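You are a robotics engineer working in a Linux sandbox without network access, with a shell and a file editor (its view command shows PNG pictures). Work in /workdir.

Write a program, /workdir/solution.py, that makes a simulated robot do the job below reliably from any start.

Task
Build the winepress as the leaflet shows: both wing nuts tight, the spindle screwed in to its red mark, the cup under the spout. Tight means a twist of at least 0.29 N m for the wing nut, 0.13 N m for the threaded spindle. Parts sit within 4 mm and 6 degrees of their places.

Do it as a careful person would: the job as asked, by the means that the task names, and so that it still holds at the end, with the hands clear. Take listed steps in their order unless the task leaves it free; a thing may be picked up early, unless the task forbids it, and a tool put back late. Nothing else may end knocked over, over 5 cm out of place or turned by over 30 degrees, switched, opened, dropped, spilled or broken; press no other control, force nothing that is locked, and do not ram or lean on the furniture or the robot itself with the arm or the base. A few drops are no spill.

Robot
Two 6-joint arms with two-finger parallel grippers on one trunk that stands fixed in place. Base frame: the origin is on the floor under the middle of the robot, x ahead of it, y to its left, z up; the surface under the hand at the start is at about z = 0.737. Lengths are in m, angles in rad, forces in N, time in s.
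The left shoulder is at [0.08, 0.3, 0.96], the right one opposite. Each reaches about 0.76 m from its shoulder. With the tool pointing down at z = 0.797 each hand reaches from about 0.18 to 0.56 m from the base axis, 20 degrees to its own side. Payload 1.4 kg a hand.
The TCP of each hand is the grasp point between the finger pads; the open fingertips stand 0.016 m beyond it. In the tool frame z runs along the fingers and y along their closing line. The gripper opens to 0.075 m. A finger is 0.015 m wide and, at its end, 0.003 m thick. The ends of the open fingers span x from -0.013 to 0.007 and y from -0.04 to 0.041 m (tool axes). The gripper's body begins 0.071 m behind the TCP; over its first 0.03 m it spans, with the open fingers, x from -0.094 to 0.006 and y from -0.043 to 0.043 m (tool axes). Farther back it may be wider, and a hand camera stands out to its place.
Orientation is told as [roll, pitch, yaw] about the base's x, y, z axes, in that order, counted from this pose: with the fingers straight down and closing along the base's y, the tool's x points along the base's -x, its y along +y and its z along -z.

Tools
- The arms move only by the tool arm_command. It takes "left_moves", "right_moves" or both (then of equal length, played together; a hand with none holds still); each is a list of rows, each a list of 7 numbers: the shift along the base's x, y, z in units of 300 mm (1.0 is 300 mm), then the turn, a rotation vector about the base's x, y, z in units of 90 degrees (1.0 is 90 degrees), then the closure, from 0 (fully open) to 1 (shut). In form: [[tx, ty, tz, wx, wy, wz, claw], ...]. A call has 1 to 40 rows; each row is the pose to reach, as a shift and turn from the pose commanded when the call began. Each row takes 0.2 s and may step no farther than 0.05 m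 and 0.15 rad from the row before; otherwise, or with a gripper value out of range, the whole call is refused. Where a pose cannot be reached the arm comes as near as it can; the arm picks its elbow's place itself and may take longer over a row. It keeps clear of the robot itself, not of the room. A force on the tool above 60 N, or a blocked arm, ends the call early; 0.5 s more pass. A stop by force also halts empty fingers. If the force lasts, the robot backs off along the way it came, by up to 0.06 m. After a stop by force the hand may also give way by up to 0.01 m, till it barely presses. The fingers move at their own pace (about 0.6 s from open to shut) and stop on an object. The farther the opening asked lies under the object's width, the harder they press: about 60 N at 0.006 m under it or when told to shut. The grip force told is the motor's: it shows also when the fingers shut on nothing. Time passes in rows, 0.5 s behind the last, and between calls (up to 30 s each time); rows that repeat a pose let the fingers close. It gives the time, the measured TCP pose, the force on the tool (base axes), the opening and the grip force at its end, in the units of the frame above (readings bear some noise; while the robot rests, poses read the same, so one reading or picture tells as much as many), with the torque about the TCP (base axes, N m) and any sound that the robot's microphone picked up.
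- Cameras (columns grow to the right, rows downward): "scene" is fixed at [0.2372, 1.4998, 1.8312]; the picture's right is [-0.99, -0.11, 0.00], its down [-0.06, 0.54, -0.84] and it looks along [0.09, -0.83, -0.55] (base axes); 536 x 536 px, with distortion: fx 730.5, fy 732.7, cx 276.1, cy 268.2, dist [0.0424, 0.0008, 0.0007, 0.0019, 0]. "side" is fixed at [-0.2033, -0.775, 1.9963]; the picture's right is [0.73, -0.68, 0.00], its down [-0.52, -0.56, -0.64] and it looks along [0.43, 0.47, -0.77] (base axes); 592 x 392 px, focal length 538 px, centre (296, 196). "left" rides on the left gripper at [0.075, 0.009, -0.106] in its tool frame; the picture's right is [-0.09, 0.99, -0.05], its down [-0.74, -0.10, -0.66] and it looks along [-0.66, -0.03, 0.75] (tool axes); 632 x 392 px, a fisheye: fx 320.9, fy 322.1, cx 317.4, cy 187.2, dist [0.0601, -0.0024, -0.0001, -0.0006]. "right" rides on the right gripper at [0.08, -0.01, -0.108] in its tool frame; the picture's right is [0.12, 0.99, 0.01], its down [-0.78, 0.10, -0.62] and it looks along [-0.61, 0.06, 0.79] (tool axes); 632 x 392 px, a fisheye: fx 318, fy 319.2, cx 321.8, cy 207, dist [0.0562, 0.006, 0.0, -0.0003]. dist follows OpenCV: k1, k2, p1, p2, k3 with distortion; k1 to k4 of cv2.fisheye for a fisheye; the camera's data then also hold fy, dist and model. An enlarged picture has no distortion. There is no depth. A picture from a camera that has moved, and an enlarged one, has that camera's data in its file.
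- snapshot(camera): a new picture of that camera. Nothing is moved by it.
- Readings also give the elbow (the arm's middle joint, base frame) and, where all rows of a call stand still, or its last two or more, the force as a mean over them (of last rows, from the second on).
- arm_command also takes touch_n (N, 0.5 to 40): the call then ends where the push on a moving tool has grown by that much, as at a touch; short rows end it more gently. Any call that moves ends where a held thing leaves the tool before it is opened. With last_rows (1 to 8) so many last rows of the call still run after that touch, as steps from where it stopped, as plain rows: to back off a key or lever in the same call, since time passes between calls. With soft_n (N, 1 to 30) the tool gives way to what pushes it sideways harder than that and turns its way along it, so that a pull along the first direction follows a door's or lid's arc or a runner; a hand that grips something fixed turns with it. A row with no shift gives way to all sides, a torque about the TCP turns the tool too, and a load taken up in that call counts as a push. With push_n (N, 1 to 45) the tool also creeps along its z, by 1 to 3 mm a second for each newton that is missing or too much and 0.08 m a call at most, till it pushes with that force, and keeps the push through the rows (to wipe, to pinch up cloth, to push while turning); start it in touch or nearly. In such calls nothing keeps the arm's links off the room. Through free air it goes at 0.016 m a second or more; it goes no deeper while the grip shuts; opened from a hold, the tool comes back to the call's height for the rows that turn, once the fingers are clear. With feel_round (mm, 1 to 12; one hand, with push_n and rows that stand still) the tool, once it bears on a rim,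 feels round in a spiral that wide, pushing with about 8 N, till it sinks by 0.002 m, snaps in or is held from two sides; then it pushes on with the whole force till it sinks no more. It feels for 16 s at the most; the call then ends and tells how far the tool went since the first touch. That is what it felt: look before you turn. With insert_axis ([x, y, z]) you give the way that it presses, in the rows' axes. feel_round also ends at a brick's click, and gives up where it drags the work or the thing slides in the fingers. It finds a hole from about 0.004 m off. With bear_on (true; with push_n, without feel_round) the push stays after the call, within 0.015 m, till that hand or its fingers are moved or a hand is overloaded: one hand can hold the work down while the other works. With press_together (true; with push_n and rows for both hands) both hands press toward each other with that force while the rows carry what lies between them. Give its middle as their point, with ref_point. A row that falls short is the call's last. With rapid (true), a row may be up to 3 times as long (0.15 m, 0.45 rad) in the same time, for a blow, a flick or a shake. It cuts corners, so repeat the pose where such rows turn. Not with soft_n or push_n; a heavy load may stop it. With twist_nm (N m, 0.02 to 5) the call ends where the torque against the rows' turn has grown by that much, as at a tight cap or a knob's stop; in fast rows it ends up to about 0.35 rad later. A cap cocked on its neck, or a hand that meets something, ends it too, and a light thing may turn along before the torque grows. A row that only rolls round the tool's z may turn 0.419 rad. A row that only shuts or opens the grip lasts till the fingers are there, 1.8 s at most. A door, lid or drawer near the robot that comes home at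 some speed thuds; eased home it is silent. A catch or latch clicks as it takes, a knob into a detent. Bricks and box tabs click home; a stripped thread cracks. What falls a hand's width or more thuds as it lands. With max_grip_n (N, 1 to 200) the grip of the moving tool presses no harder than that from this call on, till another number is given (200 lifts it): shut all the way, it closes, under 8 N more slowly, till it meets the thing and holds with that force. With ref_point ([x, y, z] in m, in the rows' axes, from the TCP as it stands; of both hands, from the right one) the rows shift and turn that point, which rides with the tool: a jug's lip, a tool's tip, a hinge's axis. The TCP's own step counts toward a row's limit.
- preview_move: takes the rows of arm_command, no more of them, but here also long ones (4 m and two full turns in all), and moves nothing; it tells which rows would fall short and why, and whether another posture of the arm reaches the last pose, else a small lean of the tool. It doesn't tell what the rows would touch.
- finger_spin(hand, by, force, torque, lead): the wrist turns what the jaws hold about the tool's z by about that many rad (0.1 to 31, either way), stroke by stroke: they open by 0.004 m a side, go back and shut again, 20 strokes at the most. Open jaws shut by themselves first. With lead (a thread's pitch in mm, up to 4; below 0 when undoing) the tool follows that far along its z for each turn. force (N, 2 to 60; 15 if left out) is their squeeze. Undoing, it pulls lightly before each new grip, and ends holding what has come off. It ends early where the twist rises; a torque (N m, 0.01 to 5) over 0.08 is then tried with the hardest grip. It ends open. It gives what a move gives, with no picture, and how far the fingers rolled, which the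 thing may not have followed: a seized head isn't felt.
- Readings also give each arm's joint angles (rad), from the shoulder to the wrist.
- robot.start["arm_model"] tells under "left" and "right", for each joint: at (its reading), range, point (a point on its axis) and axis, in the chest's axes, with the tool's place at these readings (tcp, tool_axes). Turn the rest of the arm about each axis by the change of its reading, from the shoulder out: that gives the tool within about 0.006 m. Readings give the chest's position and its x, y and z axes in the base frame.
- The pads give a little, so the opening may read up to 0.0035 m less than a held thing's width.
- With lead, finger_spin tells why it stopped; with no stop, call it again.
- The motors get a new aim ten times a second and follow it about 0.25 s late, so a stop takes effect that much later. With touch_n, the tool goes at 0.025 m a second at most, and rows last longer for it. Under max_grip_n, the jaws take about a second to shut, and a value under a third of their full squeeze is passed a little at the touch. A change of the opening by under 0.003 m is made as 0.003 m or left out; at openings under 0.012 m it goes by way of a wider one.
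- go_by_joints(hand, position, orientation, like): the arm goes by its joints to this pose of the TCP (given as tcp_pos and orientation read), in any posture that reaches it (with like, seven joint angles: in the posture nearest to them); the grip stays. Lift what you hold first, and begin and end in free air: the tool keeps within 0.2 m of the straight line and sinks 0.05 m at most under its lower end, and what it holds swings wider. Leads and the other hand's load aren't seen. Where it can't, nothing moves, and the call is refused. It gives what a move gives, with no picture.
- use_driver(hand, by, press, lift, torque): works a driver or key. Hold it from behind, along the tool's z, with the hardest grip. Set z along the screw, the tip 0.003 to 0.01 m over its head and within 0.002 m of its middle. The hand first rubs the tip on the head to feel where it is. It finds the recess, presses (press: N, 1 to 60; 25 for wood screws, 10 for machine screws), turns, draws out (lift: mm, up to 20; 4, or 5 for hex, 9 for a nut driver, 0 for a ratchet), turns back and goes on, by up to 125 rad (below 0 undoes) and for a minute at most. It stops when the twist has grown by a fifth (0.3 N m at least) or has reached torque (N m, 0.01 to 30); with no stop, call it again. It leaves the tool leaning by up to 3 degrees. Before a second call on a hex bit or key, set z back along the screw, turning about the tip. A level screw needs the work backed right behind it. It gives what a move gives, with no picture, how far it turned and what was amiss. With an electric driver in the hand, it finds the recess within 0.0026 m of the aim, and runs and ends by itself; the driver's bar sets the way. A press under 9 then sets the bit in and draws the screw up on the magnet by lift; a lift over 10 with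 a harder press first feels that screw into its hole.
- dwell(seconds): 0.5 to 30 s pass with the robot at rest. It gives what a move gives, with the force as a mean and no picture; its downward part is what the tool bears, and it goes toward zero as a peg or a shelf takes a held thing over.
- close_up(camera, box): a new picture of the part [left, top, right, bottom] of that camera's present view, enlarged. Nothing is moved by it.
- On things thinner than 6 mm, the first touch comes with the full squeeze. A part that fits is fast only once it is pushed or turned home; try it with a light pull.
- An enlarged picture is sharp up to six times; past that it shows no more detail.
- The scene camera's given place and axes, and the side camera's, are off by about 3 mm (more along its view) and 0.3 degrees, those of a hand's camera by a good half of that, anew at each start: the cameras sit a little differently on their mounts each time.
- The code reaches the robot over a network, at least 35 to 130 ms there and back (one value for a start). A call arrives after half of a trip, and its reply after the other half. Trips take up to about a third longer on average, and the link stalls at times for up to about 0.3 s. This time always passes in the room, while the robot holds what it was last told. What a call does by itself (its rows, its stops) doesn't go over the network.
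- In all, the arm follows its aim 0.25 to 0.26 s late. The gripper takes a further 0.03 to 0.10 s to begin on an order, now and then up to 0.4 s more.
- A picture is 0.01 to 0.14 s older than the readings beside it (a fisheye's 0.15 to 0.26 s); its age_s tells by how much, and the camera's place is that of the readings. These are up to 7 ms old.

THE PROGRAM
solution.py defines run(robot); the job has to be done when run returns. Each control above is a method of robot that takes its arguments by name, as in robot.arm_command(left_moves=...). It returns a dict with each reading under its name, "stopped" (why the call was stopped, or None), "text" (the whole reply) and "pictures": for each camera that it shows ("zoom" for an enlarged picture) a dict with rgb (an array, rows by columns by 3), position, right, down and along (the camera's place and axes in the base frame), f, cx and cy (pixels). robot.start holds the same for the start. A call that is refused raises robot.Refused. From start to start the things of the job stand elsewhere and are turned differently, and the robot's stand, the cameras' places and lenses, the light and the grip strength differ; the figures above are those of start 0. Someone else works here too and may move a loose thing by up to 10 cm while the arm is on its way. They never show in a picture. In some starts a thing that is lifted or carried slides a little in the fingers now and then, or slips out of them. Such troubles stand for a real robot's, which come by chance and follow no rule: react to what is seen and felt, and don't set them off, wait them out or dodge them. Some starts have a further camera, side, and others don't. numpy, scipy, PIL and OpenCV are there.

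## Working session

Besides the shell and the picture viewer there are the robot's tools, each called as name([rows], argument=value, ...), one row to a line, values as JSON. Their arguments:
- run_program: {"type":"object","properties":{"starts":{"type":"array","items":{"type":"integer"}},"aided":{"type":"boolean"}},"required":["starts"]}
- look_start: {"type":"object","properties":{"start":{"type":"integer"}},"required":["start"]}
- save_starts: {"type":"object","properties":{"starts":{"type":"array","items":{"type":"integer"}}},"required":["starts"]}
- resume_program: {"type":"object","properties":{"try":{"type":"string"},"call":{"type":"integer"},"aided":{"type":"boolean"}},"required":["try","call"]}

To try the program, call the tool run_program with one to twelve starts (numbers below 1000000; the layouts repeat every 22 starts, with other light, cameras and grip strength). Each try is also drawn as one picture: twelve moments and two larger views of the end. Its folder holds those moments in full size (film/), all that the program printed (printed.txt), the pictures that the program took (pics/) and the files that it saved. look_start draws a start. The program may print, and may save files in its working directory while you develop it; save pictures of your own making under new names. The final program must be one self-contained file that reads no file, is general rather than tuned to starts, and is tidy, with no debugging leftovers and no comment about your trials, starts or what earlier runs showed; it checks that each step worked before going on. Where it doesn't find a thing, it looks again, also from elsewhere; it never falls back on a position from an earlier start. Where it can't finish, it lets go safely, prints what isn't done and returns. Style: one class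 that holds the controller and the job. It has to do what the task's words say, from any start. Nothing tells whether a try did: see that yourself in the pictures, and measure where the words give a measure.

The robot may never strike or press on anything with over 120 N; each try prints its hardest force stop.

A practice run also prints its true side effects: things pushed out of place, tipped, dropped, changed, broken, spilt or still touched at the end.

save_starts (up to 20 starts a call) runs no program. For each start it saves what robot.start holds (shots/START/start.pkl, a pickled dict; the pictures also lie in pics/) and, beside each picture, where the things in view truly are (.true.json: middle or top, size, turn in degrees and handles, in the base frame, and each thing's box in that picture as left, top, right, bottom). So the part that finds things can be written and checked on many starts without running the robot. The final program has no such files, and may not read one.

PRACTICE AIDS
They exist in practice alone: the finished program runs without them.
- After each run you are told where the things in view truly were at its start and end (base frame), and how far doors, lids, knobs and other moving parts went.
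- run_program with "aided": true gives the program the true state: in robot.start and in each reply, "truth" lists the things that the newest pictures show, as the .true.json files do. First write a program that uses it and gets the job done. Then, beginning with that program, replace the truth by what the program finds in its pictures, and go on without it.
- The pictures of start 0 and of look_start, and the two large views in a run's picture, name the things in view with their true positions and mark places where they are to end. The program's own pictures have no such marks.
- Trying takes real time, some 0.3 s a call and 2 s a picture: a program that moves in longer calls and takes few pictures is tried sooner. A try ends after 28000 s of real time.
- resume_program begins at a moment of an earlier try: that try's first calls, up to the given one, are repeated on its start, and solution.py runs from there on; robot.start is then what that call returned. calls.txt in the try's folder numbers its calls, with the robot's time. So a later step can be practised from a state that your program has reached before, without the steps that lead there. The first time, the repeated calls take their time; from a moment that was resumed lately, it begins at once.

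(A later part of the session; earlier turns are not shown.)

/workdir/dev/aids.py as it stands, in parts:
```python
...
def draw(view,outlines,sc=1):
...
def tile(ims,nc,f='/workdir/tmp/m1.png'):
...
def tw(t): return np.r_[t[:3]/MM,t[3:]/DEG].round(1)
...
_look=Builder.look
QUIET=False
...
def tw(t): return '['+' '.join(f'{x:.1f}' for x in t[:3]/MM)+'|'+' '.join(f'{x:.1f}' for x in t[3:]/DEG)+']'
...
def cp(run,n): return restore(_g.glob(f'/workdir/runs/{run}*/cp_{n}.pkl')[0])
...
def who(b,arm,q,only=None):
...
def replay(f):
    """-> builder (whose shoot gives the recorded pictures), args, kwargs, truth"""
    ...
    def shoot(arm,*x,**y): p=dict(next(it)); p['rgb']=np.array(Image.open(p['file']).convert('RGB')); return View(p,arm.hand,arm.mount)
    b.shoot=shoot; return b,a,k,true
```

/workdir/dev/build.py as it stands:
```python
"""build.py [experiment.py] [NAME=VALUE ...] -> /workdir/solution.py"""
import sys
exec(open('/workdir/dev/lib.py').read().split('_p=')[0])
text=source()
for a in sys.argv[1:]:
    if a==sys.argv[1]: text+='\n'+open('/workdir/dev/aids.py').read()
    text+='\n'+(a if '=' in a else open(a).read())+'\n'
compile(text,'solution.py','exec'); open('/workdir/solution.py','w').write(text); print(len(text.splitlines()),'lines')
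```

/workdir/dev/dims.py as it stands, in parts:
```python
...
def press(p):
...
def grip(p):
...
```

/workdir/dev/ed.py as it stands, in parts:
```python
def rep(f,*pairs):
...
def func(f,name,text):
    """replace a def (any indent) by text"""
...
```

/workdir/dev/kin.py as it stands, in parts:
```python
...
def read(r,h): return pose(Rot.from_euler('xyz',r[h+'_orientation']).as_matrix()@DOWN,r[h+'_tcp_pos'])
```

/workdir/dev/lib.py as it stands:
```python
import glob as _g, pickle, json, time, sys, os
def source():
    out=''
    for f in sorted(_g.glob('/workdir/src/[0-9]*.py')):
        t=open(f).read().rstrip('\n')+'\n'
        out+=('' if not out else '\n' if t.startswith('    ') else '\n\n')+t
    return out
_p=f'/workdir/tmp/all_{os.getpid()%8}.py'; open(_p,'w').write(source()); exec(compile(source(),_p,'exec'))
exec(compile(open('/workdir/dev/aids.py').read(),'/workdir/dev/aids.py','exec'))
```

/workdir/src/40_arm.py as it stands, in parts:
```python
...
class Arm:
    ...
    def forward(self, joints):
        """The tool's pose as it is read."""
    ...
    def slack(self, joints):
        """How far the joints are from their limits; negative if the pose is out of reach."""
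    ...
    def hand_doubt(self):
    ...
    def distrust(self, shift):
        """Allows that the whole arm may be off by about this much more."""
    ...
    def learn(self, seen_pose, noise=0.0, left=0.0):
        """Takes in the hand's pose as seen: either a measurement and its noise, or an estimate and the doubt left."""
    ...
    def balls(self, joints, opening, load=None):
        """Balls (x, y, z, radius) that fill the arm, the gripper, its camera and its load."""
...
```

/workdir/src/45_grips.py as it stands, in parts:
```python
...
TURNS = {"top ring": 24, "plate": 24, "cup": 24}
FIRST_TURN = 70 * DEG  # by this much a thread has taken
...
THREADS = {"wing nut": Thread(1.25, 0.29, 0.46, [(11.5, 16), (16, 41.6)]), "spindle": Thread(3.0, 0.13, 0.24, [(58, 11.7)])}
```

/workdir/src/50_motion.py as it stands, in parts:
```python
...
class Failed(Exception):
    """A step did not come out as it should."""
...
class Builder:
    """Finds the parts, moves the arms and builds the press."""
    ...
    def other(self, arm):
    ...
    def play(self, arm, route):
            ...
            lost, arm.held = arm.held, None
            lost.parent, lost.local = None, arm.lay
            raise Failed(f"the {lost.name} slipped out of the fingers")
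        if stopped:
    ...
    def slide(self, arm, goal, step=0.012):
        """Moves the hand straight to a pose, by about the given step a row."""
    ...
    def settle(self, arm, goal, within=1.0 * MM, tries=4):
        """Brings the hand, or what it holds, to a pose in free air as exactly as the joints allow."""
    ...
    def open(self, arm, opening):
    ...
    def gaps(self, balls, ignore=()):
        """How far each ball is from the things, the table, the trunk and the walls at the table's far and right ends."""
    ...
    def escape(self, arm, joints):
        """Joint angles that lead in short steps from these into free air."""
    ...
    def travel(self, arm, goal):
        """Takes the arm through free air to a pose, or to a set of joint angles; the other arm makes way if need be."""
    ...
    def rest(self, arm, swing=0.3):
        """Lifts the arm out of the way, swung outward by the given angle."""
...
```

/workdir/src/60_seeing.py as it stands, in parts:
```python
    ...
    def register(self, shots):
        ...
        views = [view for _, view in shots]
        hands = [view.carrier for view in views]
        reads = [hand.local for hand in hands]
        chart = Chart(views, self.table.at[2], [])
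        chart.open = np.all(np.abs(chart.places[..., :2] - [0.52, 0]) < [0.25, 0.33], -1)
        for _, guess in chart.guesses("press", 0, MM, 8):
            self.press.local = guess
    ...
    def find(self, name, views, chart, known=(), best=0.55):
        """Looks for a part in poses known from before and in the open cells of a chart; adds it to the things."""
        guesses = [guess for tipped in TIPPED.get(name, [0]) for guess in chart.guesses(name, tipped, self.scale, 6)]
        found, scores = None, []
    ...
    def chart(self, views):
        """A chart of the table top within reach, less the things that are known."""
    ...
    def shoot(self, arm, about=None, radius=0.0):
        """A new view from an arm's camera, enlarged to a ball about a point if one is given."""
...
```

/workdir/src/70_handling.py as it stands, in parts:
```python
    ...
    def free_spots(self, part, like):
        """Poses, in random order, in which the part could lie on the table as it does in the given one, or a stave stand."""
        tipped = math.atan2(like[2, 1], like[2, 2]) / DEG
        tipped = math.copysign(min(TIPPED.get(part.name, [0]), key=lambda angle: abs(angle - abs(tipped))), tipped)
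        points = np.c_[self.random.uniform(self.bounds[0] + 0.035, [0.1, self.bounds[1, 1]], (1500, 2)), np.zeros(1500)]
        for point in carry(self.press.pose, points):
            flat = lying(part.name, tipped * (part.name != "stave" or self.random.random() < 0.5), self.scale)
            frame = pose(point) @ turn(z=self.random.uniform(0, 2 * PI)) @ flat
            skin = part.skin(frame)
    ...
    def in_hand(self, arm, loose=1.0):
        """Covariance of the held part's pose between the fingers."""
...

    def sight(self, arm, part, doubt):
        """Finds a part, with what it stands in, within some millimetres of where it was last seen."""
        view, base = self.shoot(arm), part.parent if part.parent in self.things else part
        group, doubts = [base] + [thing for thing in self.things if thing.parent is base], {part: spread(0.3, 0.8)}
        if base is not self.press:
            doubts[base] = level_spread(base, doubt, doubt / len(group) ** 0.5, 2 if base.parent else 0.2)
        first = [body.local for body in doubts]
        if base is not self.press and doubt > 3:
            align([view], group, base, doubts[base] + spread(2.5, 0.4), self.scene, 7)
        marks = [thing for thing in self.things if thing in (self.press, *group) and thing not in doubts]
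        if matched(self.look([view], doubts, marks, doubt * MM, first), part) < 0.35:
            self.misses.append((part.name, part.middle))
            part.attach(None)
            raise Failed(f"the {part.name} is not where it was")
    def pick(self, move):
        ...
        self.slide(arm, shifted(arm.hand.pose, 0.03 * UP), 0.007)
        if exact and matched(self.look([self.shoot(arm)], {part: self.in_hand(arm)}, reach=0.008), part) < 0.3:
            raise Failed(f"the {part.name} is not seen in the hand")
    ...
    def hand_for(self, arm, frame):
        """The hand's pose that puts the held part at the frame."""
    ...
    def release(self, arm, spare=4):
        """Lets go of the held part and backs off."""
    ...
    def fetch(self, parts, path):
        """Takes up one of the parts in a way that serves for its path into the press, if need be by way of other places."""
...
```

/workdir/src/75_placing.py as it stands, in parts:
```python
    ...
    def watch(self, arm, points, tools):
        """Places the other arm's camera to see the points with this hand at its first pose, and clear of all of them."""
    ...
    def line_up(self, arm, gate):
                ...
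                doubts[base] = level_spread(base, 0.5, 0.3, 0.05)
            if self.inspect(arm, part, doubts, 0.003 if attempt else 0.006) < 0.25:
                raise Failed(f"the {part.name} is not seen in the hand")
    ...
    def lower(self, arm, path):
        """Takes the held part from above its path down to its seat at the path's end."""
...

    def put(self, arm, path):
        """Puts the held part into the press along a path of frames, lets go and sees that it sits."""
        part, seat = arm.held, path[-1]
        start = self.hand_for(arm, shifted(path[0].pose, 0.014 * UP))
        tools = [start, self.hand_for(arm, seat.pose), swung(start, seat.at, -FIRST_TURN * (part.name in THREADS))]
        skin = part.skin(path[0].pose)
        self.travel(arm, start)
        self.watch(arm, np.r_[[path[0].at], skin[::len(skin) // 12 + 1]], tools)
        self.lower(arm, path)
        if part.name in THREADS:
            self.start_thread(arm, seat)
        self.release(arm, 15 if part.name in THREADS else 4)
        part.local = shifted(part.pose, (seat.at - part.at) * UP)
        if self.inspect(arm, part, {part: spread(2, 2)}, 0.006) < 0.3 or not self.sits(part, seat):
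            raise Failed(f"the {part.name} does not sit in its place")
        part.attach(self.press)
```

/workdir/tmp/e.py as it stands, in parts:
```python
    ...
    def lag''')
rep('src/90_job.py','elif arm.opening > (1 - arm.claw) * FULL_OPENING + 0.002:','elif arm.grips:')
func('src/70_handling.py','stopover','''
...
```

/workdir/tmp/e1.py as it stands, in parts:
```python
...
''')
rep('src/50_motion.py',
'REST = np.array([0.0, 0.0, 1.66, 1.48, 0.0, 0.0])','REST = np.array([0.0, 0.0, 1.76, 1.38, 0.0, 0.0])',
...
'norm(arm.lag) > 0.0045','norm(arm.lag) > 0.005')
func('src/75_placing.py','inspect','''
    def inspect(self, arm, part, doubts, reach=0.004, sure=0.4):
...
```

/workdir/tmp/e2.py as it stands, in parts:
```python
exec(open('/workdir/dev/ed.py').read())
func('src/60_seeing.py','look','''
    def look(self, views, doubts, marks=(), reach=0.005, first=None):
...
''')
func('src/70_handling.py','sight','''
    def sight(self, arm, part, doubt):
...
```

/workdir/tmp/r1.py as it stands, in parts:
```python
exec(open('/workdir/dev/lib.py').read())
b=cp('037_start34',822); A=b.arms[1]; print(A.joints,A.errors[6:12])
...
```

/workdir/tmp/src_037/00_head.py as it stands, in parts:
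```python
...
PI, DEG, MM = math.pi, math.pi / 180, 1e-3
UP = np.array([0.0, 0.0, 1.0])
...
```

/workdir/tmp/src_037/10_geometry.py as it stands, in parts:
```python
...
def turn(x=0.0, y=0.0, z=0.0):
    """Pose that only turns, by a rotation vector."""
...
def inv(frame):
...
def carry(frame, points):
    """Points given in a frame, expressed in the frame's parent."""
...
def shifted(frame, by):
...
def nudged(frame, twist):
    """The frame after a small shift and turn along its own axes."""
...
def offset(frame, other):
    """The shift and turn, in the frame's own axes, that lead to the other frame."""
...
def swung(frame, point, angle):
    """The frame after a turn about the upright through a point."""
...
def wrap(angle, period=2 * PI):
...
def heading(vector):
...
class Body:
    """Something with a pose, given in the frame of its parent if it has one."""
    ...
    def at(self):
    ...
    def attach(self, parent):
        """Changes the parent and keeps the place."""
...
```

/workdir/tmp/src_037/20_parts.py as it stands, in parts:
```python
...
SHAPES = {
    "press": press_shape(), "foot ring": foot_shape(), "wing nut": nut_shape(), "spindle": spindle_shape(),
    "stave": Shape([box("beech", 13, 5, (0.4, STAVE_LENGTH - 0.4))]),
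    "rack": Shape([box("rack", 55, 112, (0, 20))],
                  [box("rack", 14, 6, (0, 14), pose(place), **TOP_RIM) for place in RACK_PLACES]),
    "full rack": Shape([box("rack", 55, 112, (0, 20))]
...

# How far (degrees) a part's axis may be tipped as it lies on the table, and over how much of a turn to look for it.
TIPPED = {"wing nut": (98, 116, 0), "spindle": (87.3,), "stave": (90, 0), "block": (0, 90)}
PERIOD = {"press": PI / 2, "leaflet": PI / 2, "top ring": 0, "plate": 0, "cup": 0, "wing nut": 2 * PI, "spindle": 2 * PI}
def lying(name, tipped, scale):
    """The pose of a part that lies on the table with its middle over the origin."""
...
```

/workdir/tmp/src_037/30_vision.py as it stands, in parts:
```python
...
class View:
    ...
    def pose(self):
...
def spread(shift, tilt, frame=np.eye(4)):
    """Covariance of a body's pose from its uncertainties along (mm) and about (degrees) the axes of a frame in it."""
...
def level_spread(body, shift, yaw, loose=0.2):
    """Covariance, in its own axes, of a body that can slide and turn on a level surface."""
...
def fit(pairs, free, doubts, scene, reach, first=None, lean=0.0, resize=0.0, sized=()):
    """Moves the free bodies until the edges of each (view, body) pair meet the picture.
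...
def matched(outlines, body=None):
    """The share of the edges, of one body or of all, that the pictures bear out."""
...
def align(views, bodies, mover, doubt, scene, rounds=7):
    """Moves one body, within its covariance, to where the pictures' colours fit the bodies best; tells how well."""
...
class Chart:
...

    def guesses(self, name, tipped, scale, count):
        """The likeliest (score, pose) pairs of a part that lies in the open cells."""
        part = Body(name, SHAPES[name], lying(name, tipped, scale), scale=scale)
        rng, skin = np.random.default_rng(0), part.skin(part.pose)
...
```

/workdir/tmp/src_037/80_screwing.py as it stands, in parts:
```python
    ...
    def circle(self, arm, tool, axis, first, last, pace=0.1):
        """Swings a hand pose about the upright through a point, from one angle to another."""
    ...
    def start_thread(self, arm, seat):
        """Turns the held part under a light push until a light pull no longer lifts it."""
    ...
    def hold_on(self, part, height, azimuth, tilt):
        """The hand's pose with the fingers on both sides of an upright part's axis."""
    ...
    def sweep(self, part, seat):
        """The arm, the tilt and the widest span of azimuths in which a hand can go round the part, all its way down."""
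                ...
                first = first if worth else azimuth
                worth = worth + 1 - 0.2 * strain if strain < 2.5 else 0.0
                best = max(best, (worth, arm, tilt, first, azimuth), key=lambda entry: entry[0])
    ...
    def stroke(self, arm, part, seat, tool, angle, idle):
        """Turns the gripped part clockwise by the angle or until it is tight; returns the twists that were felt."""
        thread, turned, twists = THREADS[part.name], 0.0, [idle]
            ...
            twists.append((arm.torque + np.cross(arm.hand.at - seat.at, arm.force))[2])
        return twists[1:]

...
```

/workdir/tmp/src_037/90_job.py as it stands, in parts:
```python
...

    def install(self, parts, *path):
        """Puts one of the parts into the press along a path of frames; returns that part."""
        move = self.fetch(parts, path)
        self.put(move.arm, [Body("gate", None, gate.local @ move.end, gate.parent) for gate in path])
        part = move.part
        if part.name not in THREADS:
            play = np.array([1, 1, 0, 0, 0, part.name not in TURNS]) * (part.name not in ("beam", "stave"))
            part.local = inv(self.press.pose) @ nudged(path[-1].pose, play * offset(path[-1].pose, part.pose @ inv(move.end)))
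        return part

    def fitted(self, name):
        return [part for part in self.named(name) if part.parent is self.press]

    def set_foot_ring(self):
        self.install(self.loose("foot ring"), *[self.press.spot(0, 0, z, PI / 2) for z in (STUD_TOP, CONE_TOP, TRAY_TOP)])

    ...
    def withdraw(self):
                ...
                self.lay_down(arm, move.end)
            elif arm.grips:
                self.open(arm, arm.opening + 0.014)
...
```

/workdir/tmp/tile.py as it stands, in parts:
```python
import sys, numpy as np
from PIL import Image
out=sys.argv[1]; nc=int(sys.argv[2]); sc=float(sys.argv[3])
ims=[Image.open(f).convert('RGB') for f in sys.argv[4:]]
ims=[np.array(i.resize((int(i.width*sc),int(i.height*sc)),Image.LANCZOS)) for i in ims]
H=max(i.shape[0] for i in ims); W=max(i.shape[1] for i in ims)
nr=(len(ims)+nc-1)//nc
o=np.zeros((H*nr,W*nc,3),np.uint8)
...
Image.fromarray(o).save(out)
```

```bash
cd /workdir && cat > tmp/t2.py <<'E'
exec(open('/workdir/dev/lib.py').read())
Builder.look=_look
for run in sys.argv[1:]:
  out=[]; t0=time.time()
  for f in sorted(_g.glob(f'runs/{run}/rec/inspect*.pkl'),key=lambda f:int(f.split('inspect')[1][:-4])):
    n=int(f.split('inspect')[1][:-4])
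    if not 700<n<1150: continue
    b,a,k,t=replay(f); p=a[1].pose
    s=b.inspect(*a,**k)
    out.append(f"{n}:{s*100:.0f}({offset(p,a[1].pose)[5]/DEG:.0f})")
  print(run,*out,time.time()-t0)
E
cat > tmp/e3.py <<'E'
exec(open('/workdir/dev/ed.py').read())
func('src/60_seeing.py','look','''
    def look(self, views, doubts, marks=(), reach=0.005, sure=0.45):
        """Fits the hands, and the bodies within their doubts, to fresh views; the marks stand fast.

        Tells how well the first body fits. Unless that is as good as sure, it is searched for farther afield."""
        hands, shown, tries = [arm.hand for arm in self.arms], [*doubts, *marks], []
        free, scene = hands + list(doubts), self.scene + hands
        first = [body.local for body in free]
        for wide in (0, 1, 2.5):
            spreads = [arm.hand_doubt() + spread(2 * wide, 0) for arm in self.arms]
            spreads += [doubt * (1 + wide) ** 2 for doubt in doubts.values()]
            for body, local in zip(free, first):
                body.local = local
            for view in views * bool(wide):
                align([view], [body for body in shown if body.parent is not view.carrier], view.carrier,
                      spreads[hands.index(view.carrier)], scene)
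            if wide and doubts:
                align(views, [body for body in shown if free[-1] in (body, body.parent)], free[-1], spreads[-1], scene)
            outlines, left = fit(list(itertools.product(views, shown)), free, spreads, scene, reach, first)
            scores = matched(outlines, shown[0]), matched(outlines)
            tries.append((sum(scores) - 0.02 * wide, wide, scores[0], left, [body.local for body in free]))
            self.outlines = outlines  # dev
            if min(scores) > sure:
                break
        _, wide, score, left, poses = max(tries)
        for body, local in zip(free, poses):
            body.local = local
        for arm, block in zip(self.arms, (slice(0, 6), slice(6, 12))):
            arm.distrust(2 * wide * MM)
            arm.learn(arm.hand.local, left=left[block, block])
        self.tries = [(round(t[2] * 100), round((t[0] - t[2] + 0.02 * t[1]) * 100)) for t in tries]  # dev
        return score
''')
func('src/70_handling.py','sight','''
    def sight(self, arm, part, doubt):
        """Finds a part, with what it stands in, within some millimetres of where it was last seen."""
        base, doubts = part.parent if part.parent in self.things else part, {part: spread(0.3, 0.8)}
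        group = [base] + [thing for thing in self.things if thing.parent is base]
        if base is not self.press:
            doubts[base] = level_spread(base, doubt, doubt / len(group) ** 0.5, 2 if base.parent else 0.2)
        marks = [thing for thing in self.things if thing in (self.press, *group) and thing not in doubts]
        if self.look([self.shoot(arm)], doubts, marks, doubt * MM, 0.45 + 0.03 * doubt) < 0.35:
            self.misses.append((part.name, part.middle))
            part.attach(None)
            raise Failed(f"the {part.name} is not where it was")
''')
rep('src/70_handling.py','matched(self.look([self.shoot(arm)], {part: self.in_hand(arm)}, reach=0.008), part) < 0.3','self.look([self.shoot(arm)], {part: self.in_hand(arm)}, reach=0.008) < 0.3')
func('src/75_placing.py','inspect','''
    def inspect(self, arm, doubts, reach=0.004, sure=0.42):
        """Fits a part at the press, and what else is in doubt, to enlarged views from both hands; tells how well."""
        part = next(iter(doubts))
        views = [self.shoot(each, part.middle - 0.01 * UP, part.radius + 0.025) for each in (arm, self.other(arm))]
        marks = [thing for thing in self.fitted("foot ring") + self.fitted("beam") + [self.press] if thing not in doubts]
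        return self.look(views, doubts, marks, reach, sure)
''')
rep('src/30_vision.py','for view in views]\n    samples = [(view, carry','for view in views if bodies]\n    samples = [(view, carry')
import re
for f in ('75_placing','80_screwing'):
    p=f'/workdir/src/{f}.py'; s=open(p).read().replace('self.inspect(arm, part, ','self.inspect(arm, '); open(p,'w').write(s)
func('dev/aids.py','_look2','''
def _look2(s,views,doubts,marks=(),reach=0.005,sure=0.45):
    h0=[a.hand.pose for a in s.arms]; p0=[p.local for p in doubts]
    r=_look(s,views,doubts,marks,reach,sure); n=getattr(s.robot,'n',0); o=s.__dict__.pop('outlines')
    if not QUIET: print(f'  look{n}',*[f'{a.name[0]}{tw(offset(h,a.hand.pose))}' for a,h in zip(s.arms,h0) if views[0].carrier is a.hand],*[f'{p.name[:4]}{tw(offset(q,p.local))}' for p,q in zip(doubts,p0)],*['%d/%d'%t for t in s.tries])
    tile([draw(v,o) for v in views],len(views),f'look{n}.jpg')
    return r
''')
rep('dev/aids.py',"    b.shoot=shoot; return b,a,k,true","    if 'inspect' in f and isinstance(a[1],Body): a=a[:1]+a[2:]\n    b.shoot=shoot; return b,a,k,true")
E
python3 tmp/t2.py 037_start5; python3 tmp/e3.py; cat > tmp/t1.py <<'E'
exec(open('/workdir/dev/lib.py').read())
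Builder.look=_look
for run in sys.argv[1:]:
  out=[]; t0=time.time()
  for f in sorted(_g.glob(f'runs/{run}/rec/sight*.pkl'),key=lambda f:int(f.split('sight')[1][:-4])):
    b,a,k,t=replay(f)
    if a[2]<3: continue
    try: b.sight(*a,**k)
    except Failed: pass
    out.append(a[1].name[:2]+','.join('%d/%d'%t for t in b.tries))
  print(run,*out,time.time()-t0)
E
export OMP_NUM_THREADS=1; python3 tmp/t2.py 037_start5 & python3 tmp/t1.py 037_start34 037_start5 037_start33; wait
```

```text
037_start5 714:62(0) 719:63(0) 723:61(0) 727:62(-0) 733:64(0) 740:56(-0) 744:59(-8) 752:49(9) 761:55(11) 770:64(8) 779:58(-3) 787:69(8) 796:59(-1) 804:63(12) 813:55(-2) 822:47(7) 831:55(8) 840:68(4) 874:63(0) 878:64(2) 887:58(-4) 896:66(9) 905:54(-5) 914:68(14) 923:58(-12) 933:68(-2) 970:51(93) 974:39(55) 1013:43(-67) 1017:46(-43) 1030:48(-36) 1045:65(7) 1057:51(-6) 1072:44(10) 1086:60(-6) 1102:67(0) 1131:60(0) 1137:60(0) 1141:62(-0) 1144:62(-0) 1148:63(0) 13.308754682540894
037_start34 fo59/58,59/58,59/58 st66/59,66/59,67/59 st66/60,67/60 st77/63 st70/60,70/60,70/60 st67/58,67/59,67/59 st67/59,67/59,68/59 st56/64,55/64,56/64 st60/52,60/52,62/53 st50/60,62/61 st64/59,65/60,64/59 st63/52,64/52,63/52 st58/57,59/56,59/56 st60/59,62/59,61/59 st59/58,60/58,59/58 st52/58,56/58,56/59 st69/55,70/55,64/54 to72/72 pl60/60 be69/64 wi73/63 wi70/70 wi6/6,67/67 12.016187906265259
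037_start5 fo57/54,56/53,57/53 fo61/61 st63/55,63/55,65/55 st66/54,63/46,67/54 st55/50,57/50,56/51 st48/54,50/55,52/55 st49/54,51/54,51/54 st74/58,74/57,74/57 st56/55,60/56,60/56 st55/58,22/37,22/35 st67/55,65/55,68/55 st60/58,62/57,62/58 st64/57,66/58,65/58 st68/57,68/58,69/59 to72/54,72/55,71/55 pl65/65 be69/69 wi67/59,67/59,67/60 wi69/63 sp45/45,55/55,56/56 11.354490518569946
037_start33 fo10/22,8/12,34/30 fo53/55,53/55,53/55 fo50/53,51/54,50/54 fo52/56,52/56,52/56 st65/61 st67/62 st61/62 st66/60 st59/57,59/57,61/57 st66/61 st66/62 st68/61 st70/61 st58/68,58/68,63/69 st64/69 st68/71 to69/59,69/60,69/60 pl58/58,59/59,60/60 pl55/55,54/54,54/54 be70/70 wi53/61,55/64,55/64 7.038100004196167Traceback (most recent call last):
  File "/workdir/tmp/t2.py", line 8, in <module>
    b,a,k,t=replay(f); p=a[1].pose
                         ^^^^^^^^^
AttributeError: 'dict' object has no attribute 'pose'
```

```bash
cd /workdir && python3 - <<'E'
exec(open('/workdir/dev/ed.py').read())
rep('src/70_handling.py','doubt * MM, 0.45 + 0.03 * doubt) < 0.35','doubt * MM, 0.55) < 0.42')
rep('tmp/t2.py','p=a[1].pose','P=next(iter(a[1])); p=P.pose',"f\"{n}:{s*100:.0f}({offset(p,a[1].pose)[5]/DEG:.0f})\"","f\"{n}:\"+','.join('%d'%t[0] for t in b.tries)+f\"({offset(p,P.pose)[5]/DEG:.0f})\"",'b.inspect(*a,**k)','b.inspect(*a,**k,sure=0.6)')
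E
OMP_NUM_THREADS=1 python3 tmp/t2.py 037_start5;  python3 tmp/tile.py tmp/m1.png 2 0.5 runs/037_start5/look{752,974,1013,1030}.jpg
```

```text
037_start5 714:62,60,49(0) 719:63,64,61(0) 723:61,63,63(-0) 727:62,65,65(0) 733:64,65,65(0) 740:56,56,56(-0) 744:59,59,60(-8) 752:49,40,42(9) 761:55,49,48(11) 770:64(8) 779:58,55,54(-3) 787:69(8) 796:59,55,56(-1) 804:63(12) 813:55,50,51(-2) 822:47,68(13) 831:55,50,50(8) 840:68(4) 874:63,62(0) 878:64(2) 887:58,57,57(-4) 896:66(9) 905:54,53,53(-5) 914:68,67(14) 923:58,59,58(-12) 933:68,68(-2) 970:23,27,17(36) 974:27,26,29(13) 1013:31,30,3(-6) 1017:32,30,34(3) 1030:48,47,47(-36) 1045:65(7) 1057:51,52,52(-6) 1072:44,66(23) 1086:60(-6) 1102:67(0) 1131:60,61,62(1) 1137:60,61,58(0) 1141:62,62,58(-0) 1144:62,62,60(-0) 1148:63,63,60(0) 29.074705600738525
```

View /workdir/tmp/m1.png

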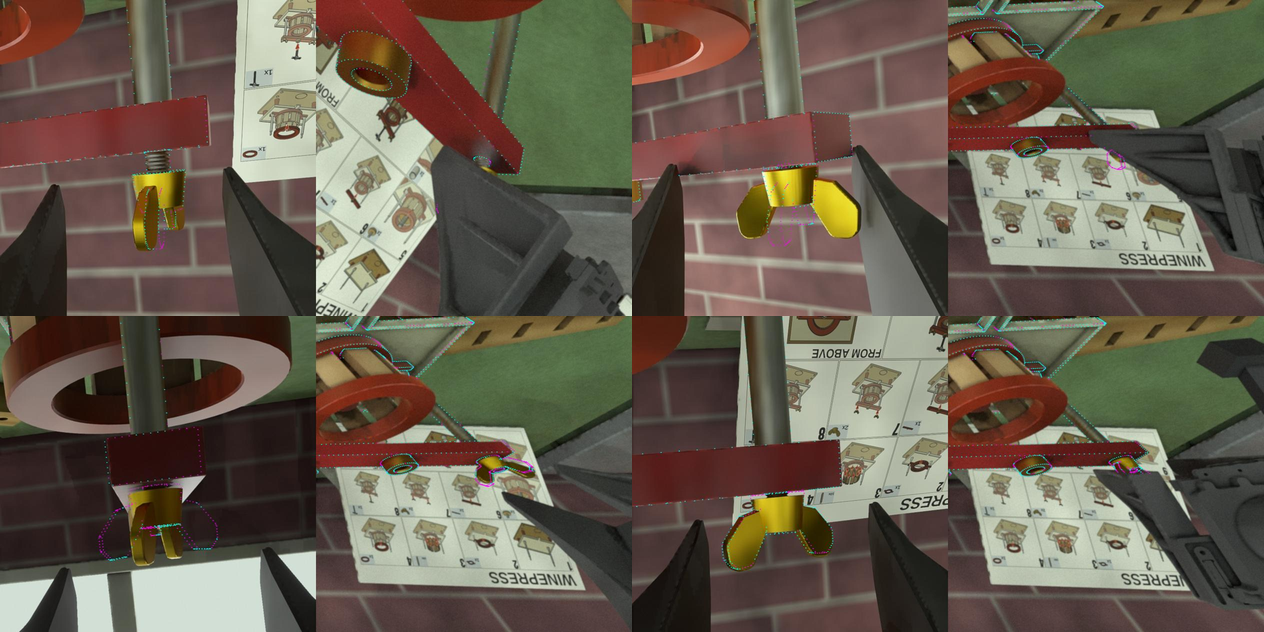

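```bash
cd /workdir && cat > tmp/e4.py <<'E'
exec(open('/workdir/dev/ed.py').read())
rep('src/60_seeing.py',
'''        first = [body.local for body in free]
        for wide in (0, 1, 2.5):
''','''        before = [body.local for body in free]
        spins = range(30, 180, 30) if shown[0].name in THREADS and shown[0].parent is self.press else []
        for wide, spin in [(0, 0), (1, 0), (2.5, 0)] + [(0, spin) for spin in spins]:
            first = [local @ turn(z=spin * DEG * (body is shown[0])) for body, local in zip(free, before)]
''',
'sum(scores) - 0.02 * wide, wide','sum(scores) - 0.02 * wide - 0.07 * bool(spin), wide',
'[guess for tipped in TIPPED.get(name, [0]) for guess in chart.guesses(name, tipped, self.scale, 6)]',
'[guess for rest in rests(name, self.scale) for guess in chart.guesses(name, rest, self.scale, 6)]',
'chart.guesses("press", 0, MM, 8)','chart.guesses("press", *rests("press", MM), MM, 8)',
'_, wide, score, left, poses = max(tries)','_, wide, score, left, poses = max(tries, key=lambda entry: entry[0])')
rep('src/30_vision.py','def guesses(self, name, tipped, scale, count)','def guesses(self, name, rest, scale, count)','lying(name, tipped, scale), scale','rest, scale')
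rep('src/20_parts.py','''# How far (degrees) a part's axis may be tipped as it lies on the table, and over how much of a turn to look for it.
TIPPED = {"wing nut": (98, 116, 0), "spindle": (87.3,), "stave": (90, 0), "block": (0, 90)}''',
'''# How a part may be tipped (degrees about x and y) as it lies on the table, and over how much of a turn to look for it.
TIPPED = {"wing nut": [(98, 0), (116, 0), (0, 0)], "spindle": [(87.3, 0)], "stave": [(90, 0), (0, 90), (0, 0)],
          "block": [(0, 0), (90, 0)]}''')
func('src/20_parts.py','lying','''
def rests(name, scale):
    """The poses in which a part may lie on the table with its middle over the origin."""
    for x, y in TIPPED.get(name, [(0, 0)]):
        frame = turn(x * DEG, y * DEG)
        middle = carry(frame, SHAPES[name].middle) * (name != "leaflet")
        yield shifted(frame, -scale * np.r_[middle[:2], carry(frame, SHAPES[name].corners)[:, 2].min()])
''')
rep('src/70_handling.py',
'''as it does in the given one, or a stave stand."""
        tipped = math.atan2(like[2, 1], like[2, 2]) / DEG
        tipped = math.copysign(min(TIPPED.get(part.name, [0]), key=lambda angle: abs(angle - abs(tipped))), tipped)
''','''as in the given one; a stave on any face."""
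        flats = sorted(rests(part.name, self.scale), key=lambda rest: abs(rest[2, 2] - like[2, 2]))
''',
'''            flat = lying(part.name, tipped * (part.name != "stave" or self.random.random() < 0.5), self.scale)
''','''            flat = self.random.choice(flats) if part.name == "stave" else flats[0]
''')
rep('src/50_motion.py','''            lost.parent, lost.local = None, arm.lay
''','''            lost.attach(None)  # it may be stuck here, or back where it lay
            self.things.append(Body(lost.name, lost.shape, arm.lay, scale=lost.scale))
''')
func('src/75_placing.py','sits','''
    def misplacement(self, part, seat):
        """The shift and turn from a seat to a part, less the turns that leave the part alike."""
        yaw = heading((inv(seat.pose) @ part.pose)[:3, 0])
        return offset(seat.pose, part.pose @ turn(z=wrap(yaw, PI) * (part.name not in (*TURNS, *THREADS)) - yaw))

    def sits(self, part, seat, above=0.0):
        """Whether a part is at its seat, or at most so far above it."""
        error = self.misplacement(part, seat)
        self.note("seat", tw(error)) if norm(error[:3]) < 0.03 else None
        return (norm(error[:2]) < (2.5 if part.name == "cup" else 5) * MM and -0.01 < error[2] < above + 2.5 * MM
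                and norm(error[3:]) < 5.5 * DEG)
''')
func('src/75_placing.py','put','''
    def put(self, arm, path):
        """Puts the held part into the press along a path of frames, lets go and sees that it sits."""
        part, seat, threaded = arm.held, path[-1], arm.held.name in THREADS
        start = self.hand_for(arm, shifted(path[0].pose, 0.014 * UP))
        end = self.hand_for(arm, shifted(seat.pose, arm.grip.above * MM * UP))
        tools = [start, end, swung(end, seat.at, -FIRST_TURN * threaded)]
        for joints in map(arm.solve, tools):
            if arm.slack(joints) < -0.04 or self.gaps(arm.balls(joints, arm.opening), [part]).min() < -0.003:
                raise Failed(f"the {part.name} sits askew in the fingers")
        skin = part.skin(path[0].pose)
        self.travel(arm, start)
        self.watch(arm, np.r_[[path[0].at], skin[::len(skin) // 12 + 1]], tools)
        self.lower(arm, path)
        if threaded:
            self.start_thread(arm, seat)
            part.attach(self.press)
            self.release(arm, 15)
        else:
            self.release(arm, 4)
            part.local = shifted(part.pose, (seat.at - part.at) * UP)
            if self.inspect(arm, {part: spread(2, 2)}, 0.006) < 0.3 or not self.sits(part, seat):
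                raise Failed(f"the {part.name} does not sit in its place")
''')
func('src/90_job.py','install','''
    def install(self, parts, *path):
        """Puts one of the parts into the press along a path of frames, unless one sits there already; returns that part."""
        seat = path[-1]
        part = next((part for part in parts if self.sits(part, seat)), None)
        if not part:
            move = self.fetch(parts, path)
            self.put(move.arm, [Body("gate", None, gate.local @ move.end, gate.parent) for gate in path])
            part = move.part
        part.attach(self.press)
        if part.name not in THREADS:
            play = np.array([1, 1, 0, 0, 0, 1]) * (part.name not in ("beam", "stave"))
            part.local = inv(self.press.pose) @ nudged(seat.pose, play * self.misplacement(part, seat))
        return part
''')
rep('src/90_job.py','elif arm.grips:','elif arm.grips or arm.squeeze > 3:')
func('src/80_screwing.py','tighten','''
    def regrip(self, arm, part, seat, tool, tilt, low, high):
        """Goes back round the part with open jaws and takes a new hold; returns the hand's pose and whether the hold is good."""
        holds, wings = THREADS[part.name].holds, heading(part.pose[:3, 0])
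        quarters = math.floor((high + 0.1 - wings) / (PI / 2))
        azimuth = wings + quarters * PI / 2
        if len(holds) == 1 or azimuth < low + 0.3:
            quarters, azimuth = quarters + 1, high
        self.circle(arm, self.hold_on(part, holds[-1][0] + 2, 0, tilt), seat.at, heading(tool[:3, 2]), azimuth, 0.12)
        self.find_on_thread(arm, part)
        tool = self.hold_on(part, holds[quarters % len(holds)][0], azimuth, tilt)
        if len(holds) > 1 and abs(wrap(heading(part.pose[:3, 0]) - wings, PI)) > 0.45:
            return tool, False
        width = holds[quarters % len(holds)][1] * self.scale
        self.settle(arm, tool, 2 * MM, 2)
        self.open(arm, width - 0.012)
        return tool, arm.grips

    def find_on_thread(self, arm, part):
        """Sees how far a part is screwed down and how it is turned."""
        if self.inspect(arm, {part: spread([0.05, 0.05, 0.8], [0.1, 0.1, 10])}, 0.006, 0.5) < 0.3:
            part.attach(None)
            raise Failed(f"the {part.name} is no longer seen on its thread")

    def tighten(self, part, seat):
        """Screws a part whose thread has taken down to its seat, stroke by stroke, and tightens it."""
        thread, idling, firm = THREADS[part.name], [0.03], 0
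        part.local = seat.local @ pose((part.at - seat.at) * UP) @ turn(z=heading(part.local[:3, 0]))
        arm, tilt, low, high = self.sweep(part, seat)
        self.note("sweep", arm.name, tilt, round(low / DEG), round(high / DEG))
        height, width = thread.holds[-1]
        wide = max(0.04, width * self.scale + 0.015)
        tools = [self.hold_on(part, height + 2, azimuth, tilt) for azimuth in np.linspace(high, low, 4)]
        tool = tools[-1]
        self.open(arm, wide)
        self.watch(arm, part.skin(part.pose), tools)
        self.travel(arm, tool @ pose(-0.025 * UP))
        self.find_on_thread(arm, part)
        self.slide(arm, tool, 0.006)
        for _ in range(60):
            tool, good = self.regrip(arm, part, seat, tool, tilt, low, high)
            before = heading(arm.hand.pose[:3, 2])
            twists = self.stroke(arm, part, seat, tool, wrap(heading(tool[:3, 2]) - low) * good, np.median(idling))
            turned = wrap(heading(arm.hand.pose[:3, 2]) - before)
            self.note("stroke", round((part.at - seat.at)[2] / MM, 1), round(arm.opening / MM, 1), round(turned / DEG), np.round(np.array(twists[1:]) * 100).astype(int))
            tool = swung(tool, seat.at, turned)
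            self.open(arm, wide)
            home, twist = part.at[2] - seat.at[2] < 0.002, twists[-1] - twists[0]
            firm = firm + 1 if home and twist > 1.25 * thread.needed else 0
            part.local = part.local @ turn(z=turned) @ pose(turned / (2 * PI) * thread.pitch * MM * UP)
            if firm and (twist > thread.twist or firm > 2):
                self.slide(arm, shifted(tool @ pose(-0.03 * UP), 0.005 * UP), 0.008)
                return
            idling += twists[-1:] * (not home)
        raise Failed(f"the {part.name} does not get tight")
''')
rep('src/80_screwing.py','return twists[1:]','return twists','returns the twists that were felt','returns the idle twist and those felt')
E
python3 tmp/e4.py; bash tmp/both.sh dev/p1.py "5 11" "12 13"; python3 dev/build.py dev/go.py "CP=('037_start5',1419)" FIRST=17 MAXFAIL=3
```

```text
5 RIN l43:3> l43 ST l48 l48^8:4 l38 r64^8:3 l48 r76 l76:3 l48 l48 l38 r64 l32 RIN r43 PLA l32 BEA r48 NUT r72 (l54,130) NUT r96 (r54,130) SPI r18~:3> r70 (l70,130) CUP r38 16s
11 RIN r38> r38 ST r48 r32 r64^8:4 r53 r76 l48 l76 l53 l48 r32 r54 r62 RIN l43 PLA l48^14 BEA r48 NUT l96 (l62,130) NUT r120> r88 (r54,130) SPI r70 (r62,130) CUP r38 16s
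12 RIN l38 ST r38 l25 r25 l25 l25 r76 r43 l76 l25 r48 l-30 l25 l0 l0> l25 RIN r43 PLA l32 BEA r38 NUT r46~:7> l88 (l54,130) NUT r0~:3> r80 (r54,130) SPI r86 (r54,130) CUP r-15 24s
13 RIN r43 ST r48 r32 l32 l32 r76 l38 l76 l48 l32 r48 l25 r32 l25 RIN l38 PLA l32 BEA r48 NUT r64 (l54,130) NUT r18~> r88 (r54,130) SPI r86 (r62,130) CUP r43 16s
2243 lines
```

```bash
cd /workdir && python3 - <<'E'
exec(open('/workdir/dev/ed.py').read())
rep('src/80_screwing.py','worth = worth + 1 - 0.2 * strain if','worth = worth + 1 - 0.2 * strain - 0.012 * abs(tilt - 72) if')
E
python3 dev/build.py dev/go.py "CP=('037_start5',1419)" FIRST=17 MAXFAIL=3
```

```text
2243 lines
```

resume_program(try="037_start5", call=1419, aided=true)

```text
start 5: the program ran to its end; ended at 2253 s after 142 calls; force stops 2, the hardest at 67 N; side effects: winepress spindle is still touched; picture: runs/038_start5/film.png
truly, at the start (base frame, m): slotted foot ring middle [0.649, 0.254, 0.739], turned 109.0 degrees; beech stave middle [0.438, 0.356, 0.774], turned -166.0 degrees; beech stave middle [0.449, 0.312, 0.774], turned -166.0 degrees; beech stave middle [0.46, 0.268, 0.774], turned -166.0 degrees; beech stave middle [0.471, 0.224, 0.774], turned -166.0 degrees; beech stave middle [0.481, 0.18, 0.774], turned -166.0 degrees; beech stave middle [0.497, 0.371, 0.774], turned -166.0 degrees; beech stave middle [0.508, 0.327, 0.774], turned -166.0 degrees; beech stave middle [0.519, 0.282, 0.774], turned -164.0 degrees; beech stave middle [0.529, 0.238, 0.774], turned -166.0 degrees; beech stave middle [0.54, 0.194, 0.774], turned -166.0 degrees; grooved top ring middle [0.58, -0.244, 0.738], turned 120.0 degrees; pressing plate middle [0.578, 0.479, 0.761], turned -42.0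 degrees; cross beam middle [0.613, -0.385, 0.743], turned 18.0 degrees; juice cup middle [0.333, -0.107, 0.752], turned 146.0 degrees; wing nut middle [0.325, 0.063, 0.737], turned -149.0 degrees
truly, at the end (base frame, m): slotted foot ring middle [0.544, 0.005, 0.802], turned 90.0 degrees; beech stave middle [0.487, 0.005, 0.835], turned 89.0 degrees; beech stave middle [0.498, -0.029, 0.835], turned 126.0 degrees; beech stave middle [0.6, 0.004, 0.835], turned -90.0 degrees; beech stave middle [0.527, 0.058, 0.835], turned -163.0 degrees; beech stave middle [0.498, 0.038, 0.835], turned -126.0 degrees; beech stave middle [0.561, 0.059, 0.835], turned 161.0 degrees; beech stave middle [0.59, 0.038, 0.835], turned -54.0 degrees; beech stave middle [0.59, -0.028, 0.835], turned -126.0 degrees; beech stave middle [0.562, -0.049, 0.835], turned -161.0 degrees; beech stave middle [0.527, -0.049, 0.835], turned 162.0 degrees; grooved top ring middle [0.544, 0.005, 0.871], turned 157.0 degrees; pressing plate middle [0.546, 0.003, 0.823], turned -94.0 degrees; cross beam middle [0.544, 0.005, 0.931], turned 90.0 degrees; juice cup middle [0.333, -0.107, 0.752], turned 146.0 degrees; wing nut middle [0.543, -0.089, 0.945], turned 158.0 degrees
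last:  @1447 w in the spindle: the spindle is not seen from nearby. @1561 w in the spindle: the spindle is no longer seen on its thread. @1561 w in the spindle: no free way for the left arm. real 247
```

```bash
cd /workdir; grep -v "^   leg" runs/038_start5/log.txt | cut -c1-190 | head -70; ls runs/038_start5 | tr '\n' ' '
```

```text
spindle 0.97 0.77 [0.343, -0.447, 0.737]; plan spindle -; 3.2 right 0 0 0;
  look1427 r[0.4 -0.0 -2.6|-0.0 0.1 -0.0] spin[6.0 0.0 0.3|0.1 -1.0 0.0] 50/50 52/52 53/53
  look1429 r[0.6 -0.4 -0.2|0.1 0.0 -0.0] spin[0.7 0.0 -0.1|0.0 0.0 0.0] 54/54 54/54 54/54
closed 17.6 20.2 [-0.5 -2.2 -6.9|0.0 -0.2 0.3]
in hand [-1.9 -0.2 -6.7|-0.3 -0.6 0.2]
  look1438 r[0.1 -0.3 -0.7|-0.1 -0.1 -0.0] 57/57
Trying to screw in the spindle: the spindle is not seen from nearby.
## FAIL: call 1447 t=2075.3
block 1.29 0 [0.354, -0.39, 0.748]; cup 1.1 0.61 [0.331, -0.105, 0.751]; spindle 0.71 0.55 [0.451, -0.46, 0.737];    leg [-4.14  2.77  0.15]
spindle 1.07 0.78 [0.412, -0.437, 0.737]; plan spindle -; 3.2 right 90 0 0;
  look1481 r[0.7 1.7 -0.8|-0.5 0.1 -0.1] spin[-1.6 -0.1 1.0|-0.0 -0.9 -0.0] 46/50 45/49 45/49
  look1483 r[-0.3 0.3 -0.4|-0.1 -0.1 0.0] spin[-1.1 0.0 -1.0|-0.0 1.3 0.1] 46/47 44/46 44/46
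closed 10.8 24.3 [0.5 1.5 -7.3|-0.4 -0.1 0.0]
in hand [0.3 1.1 -7.4|-0.5 -0.2 0.0]
  look1490 r[1.1 0.2 -0.3|-0.1 0.2 -0.1] 43/43 43/43 43/43
spindle 1.06 0.92 [0.367, -0.307, 0.737]; plan spindle 1.1 right 90 86 0; -;
  look1504 r[3.3 0.9 -0.1|-0.2 0.4 -0.5] spin[1.2 0.2 -0.8|0.3 -2.5 0.1] 47/42 47/47 48/47
  look1506 r[-0.1 0.2 -0.1|-0.0 0.1 0.0] spin[-0.1 0.0 0.2|0.0 0.6 -0.0] 48/48 50/44 50/44
closed 11.0 11.8 [1.4 -0.8 -4.8|-0.1 0.3 0.2]
  look1513 r[0.0 0.0 0.0|0.0 0.0 0.0] spin[-2.9 -0.1 -0.7|0.1 0.3 0.0] 59/59
in hand [2.9 -0.3 -4.6|0.2 0.2 0.1]
  look1517 r[3.5 1.1 -2.5|-0.2 0.3 0.2] spin[-0.3 0.4 0.5|0.1 -0.2 -0.6] 60/61
line up [-2.3 5.3 -6.9|0.1 -0.1 1.2]
  look1523 r[0.4 -2.0 -1.1|0.3 -0.0 -0.2] spin[0.0 -0.2 -0.1|0.0 -0.0 -0.1] 60/62
line up [-3.1 1.0 0.3|-0.1 0.2 0.8]
  look1529 r[0.6 -0.6 -0.0|0.1 0.0 -0.1] spin[-0.1 0.1 0.0|0.0 0.1 -0.0] 59/61
line up [-1.2 -0.4 -0.6|-0.3 0.1 0.2]
  look1535 r[0.1 1.8 0.5|-0.4 -0.0 0.0] spin[0.2 0.0 0.0|-0.0 -0.2 -0.1] 59/61
line up [1.8 -0.0 0.3|0.1 -0.1 -0.2]
  look1538 r[-0.2 1.2 0.4|-0.2 -0.0 -0.0] spin[-0.0 0.2 0.0|0.1 0.0 -0.1] 60/62
line up [1.3 -0.2 0.1|-0.0 -0.1 -0.1]
seek [0.6 0.0 -6.9|-0.3 0.3 -0.3] [ 0.5  0.5 -0.3]
  look1542 r[0.0 -0.0 -0.1|0.0 0.0 -0.1] spin[-0.1 0.3 -0.1|0.5 0.1 -0.3] 62/59
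seat [0.1 -0.1 -3.9|0.2 0.0 -0.0]
  look1546 r[3.6 -0.5 1.4|-0.0 0.2 -0.4] spin[-0.4 0.3 0.1|0.2 0.6 0.1] 62/58
thread -87 -4.4 [-1.3 -1.1 -7.3]
sweep left 70 -97 33
  look1557 l[1.9 -3.0 0.9|0.2 0.3 -0.7] spin[-0.0 0.0 1.5|-0.0 -0.0 -5.1] 63/63
  look1561 l[-8.8 -4.7 2.6|-0.2 -0.3 -0.7] spin[-0.0 0.1 4.2|0.1 -0.1 -11.4] 24/36 25/39 21/46 24/26 21/25 22/25 22/25 22/25
Trying to screw in the spindle: the spindle is no longer seen on its thread.
## FAIL: call 1561 t=2252.4
travel: no free way for the left arm
travel: no free way for the left arm
travel: no free way for the left arm
Trying to screw in the spindle: no free way for the left arm.
## FAIL: call 1561 t=2252.4
calls.txt cp_1447.pkl cp_1561.pkl film film.png log.txt look1427.jpg look1429.jpg look1438.jpg look1481.jpg look1483.jpg look1490.jpg look1504.jpg look1506.jpg look1513.jpg look1517.jpg look1523.jpg look1529.jpg look1535.jpg look1538.jpg look1542.jpg look1546.jpg look1557.jpg look1561.jpg pics printed.txt rec solution.py 
```

```bash
cd /workdir && python3 tmp/tile.py tmp/m1.png 2 0.55 runs/038_start5/look{1542,1546,1557,1561,1429,1506}.jpg; tail -12 runs/038_start5/calls.txt | cut -c1-200
```

```text
1550 2230.2 s arm_command
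1551 2231.7 s arm_command
1552 2238.2 s arm_command
1553 2238.2 s snapshot
1554 2243.6 s arm_command
1555 2245.8 s arm_command
1556 2245.9 s close_up
1557 2246.1 s close_up
1558 2248.0 s arm_command
1559 2252.4 s arm_command
1560 2252.5 s close_up
1561 2252.6 s close_up
```

View /workdir/tmp/m1.png

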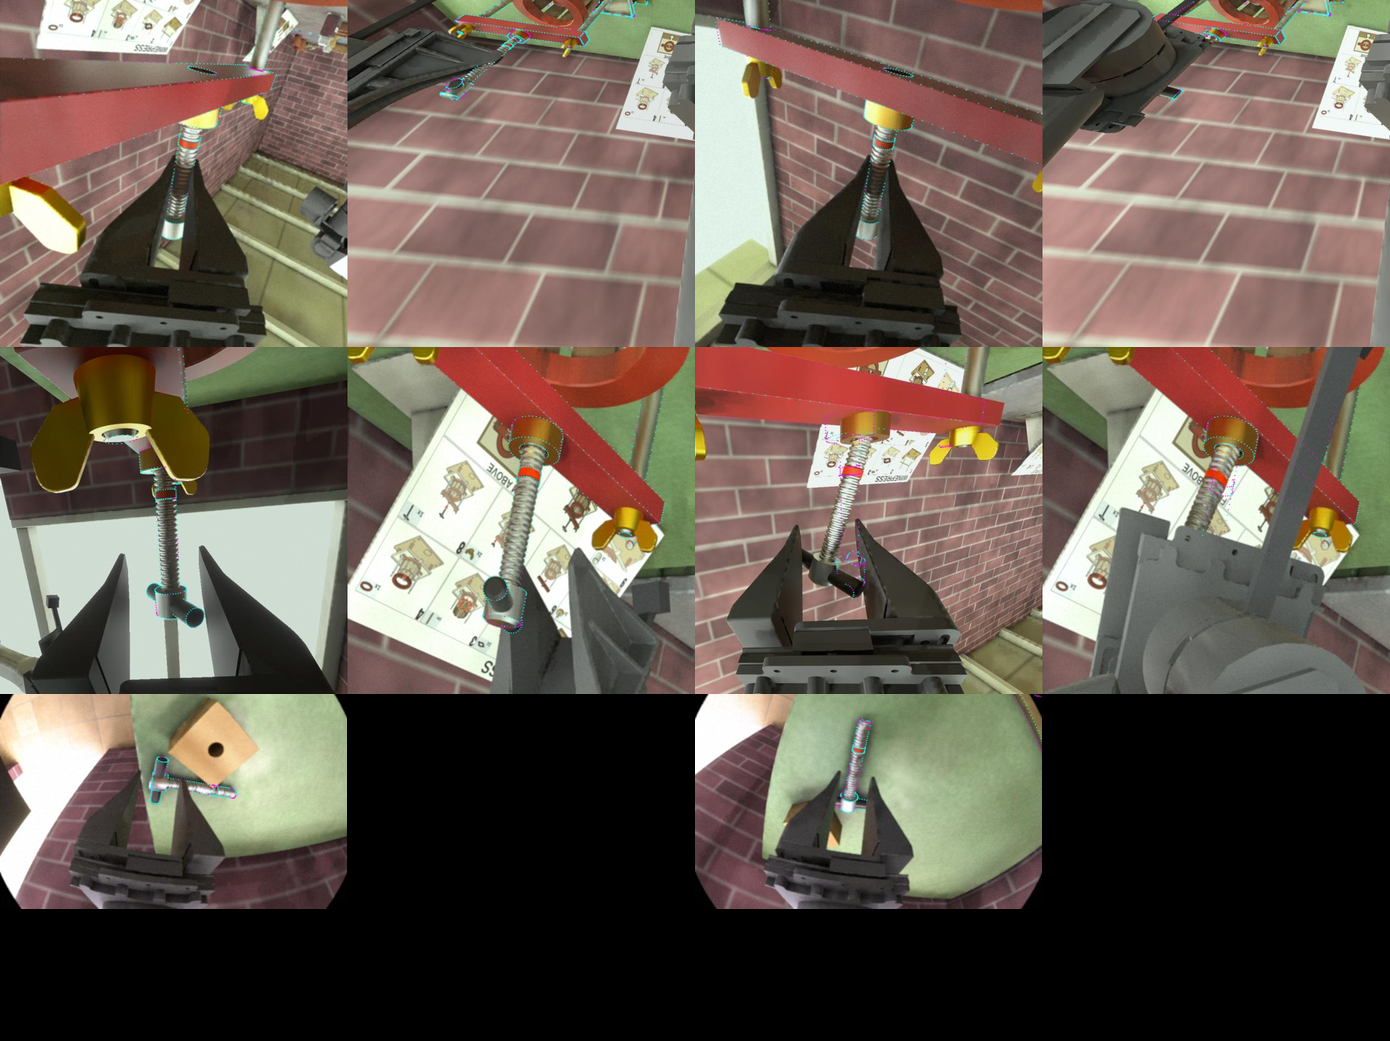

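```bash
cd /workdir && cat > tmp/t3.py <<'E'
exec(open('/workdir/dev/lib.py').read())
b=cp('038_start5',1561); a=b.arms[0]
print(who(b,a,a.joints), a.joints, a.slack(a.joints))
for q in b.escape(a,a.joints): print(who(b,a,q), (a.forward(q)-a.read)[:3,3]*1e3)
print(who(b,a,b.REST+[.4,0,0,0,0,0]))
E
python3 tmp/t3.py
```

```text
-3 ball32[533, 11, 1024, 3] spindle other -10 [-0.82  0.96  0.64  0.99 -1.17 -1.08] 0.08317892346494835
-3 ball32[533, 11, 1024, 3] spindle other -10 [ 0. -0. -0.]
8 ball36[529, 21, 1007, 3] spindle other 0 [-0. 14. -0.]
9 ball24[546, 35, 1022, 3] spindle other 14 [ 8.08 22.08  8.08]
91 ball88[198, 357, 1118, 17] trunk other 402
```

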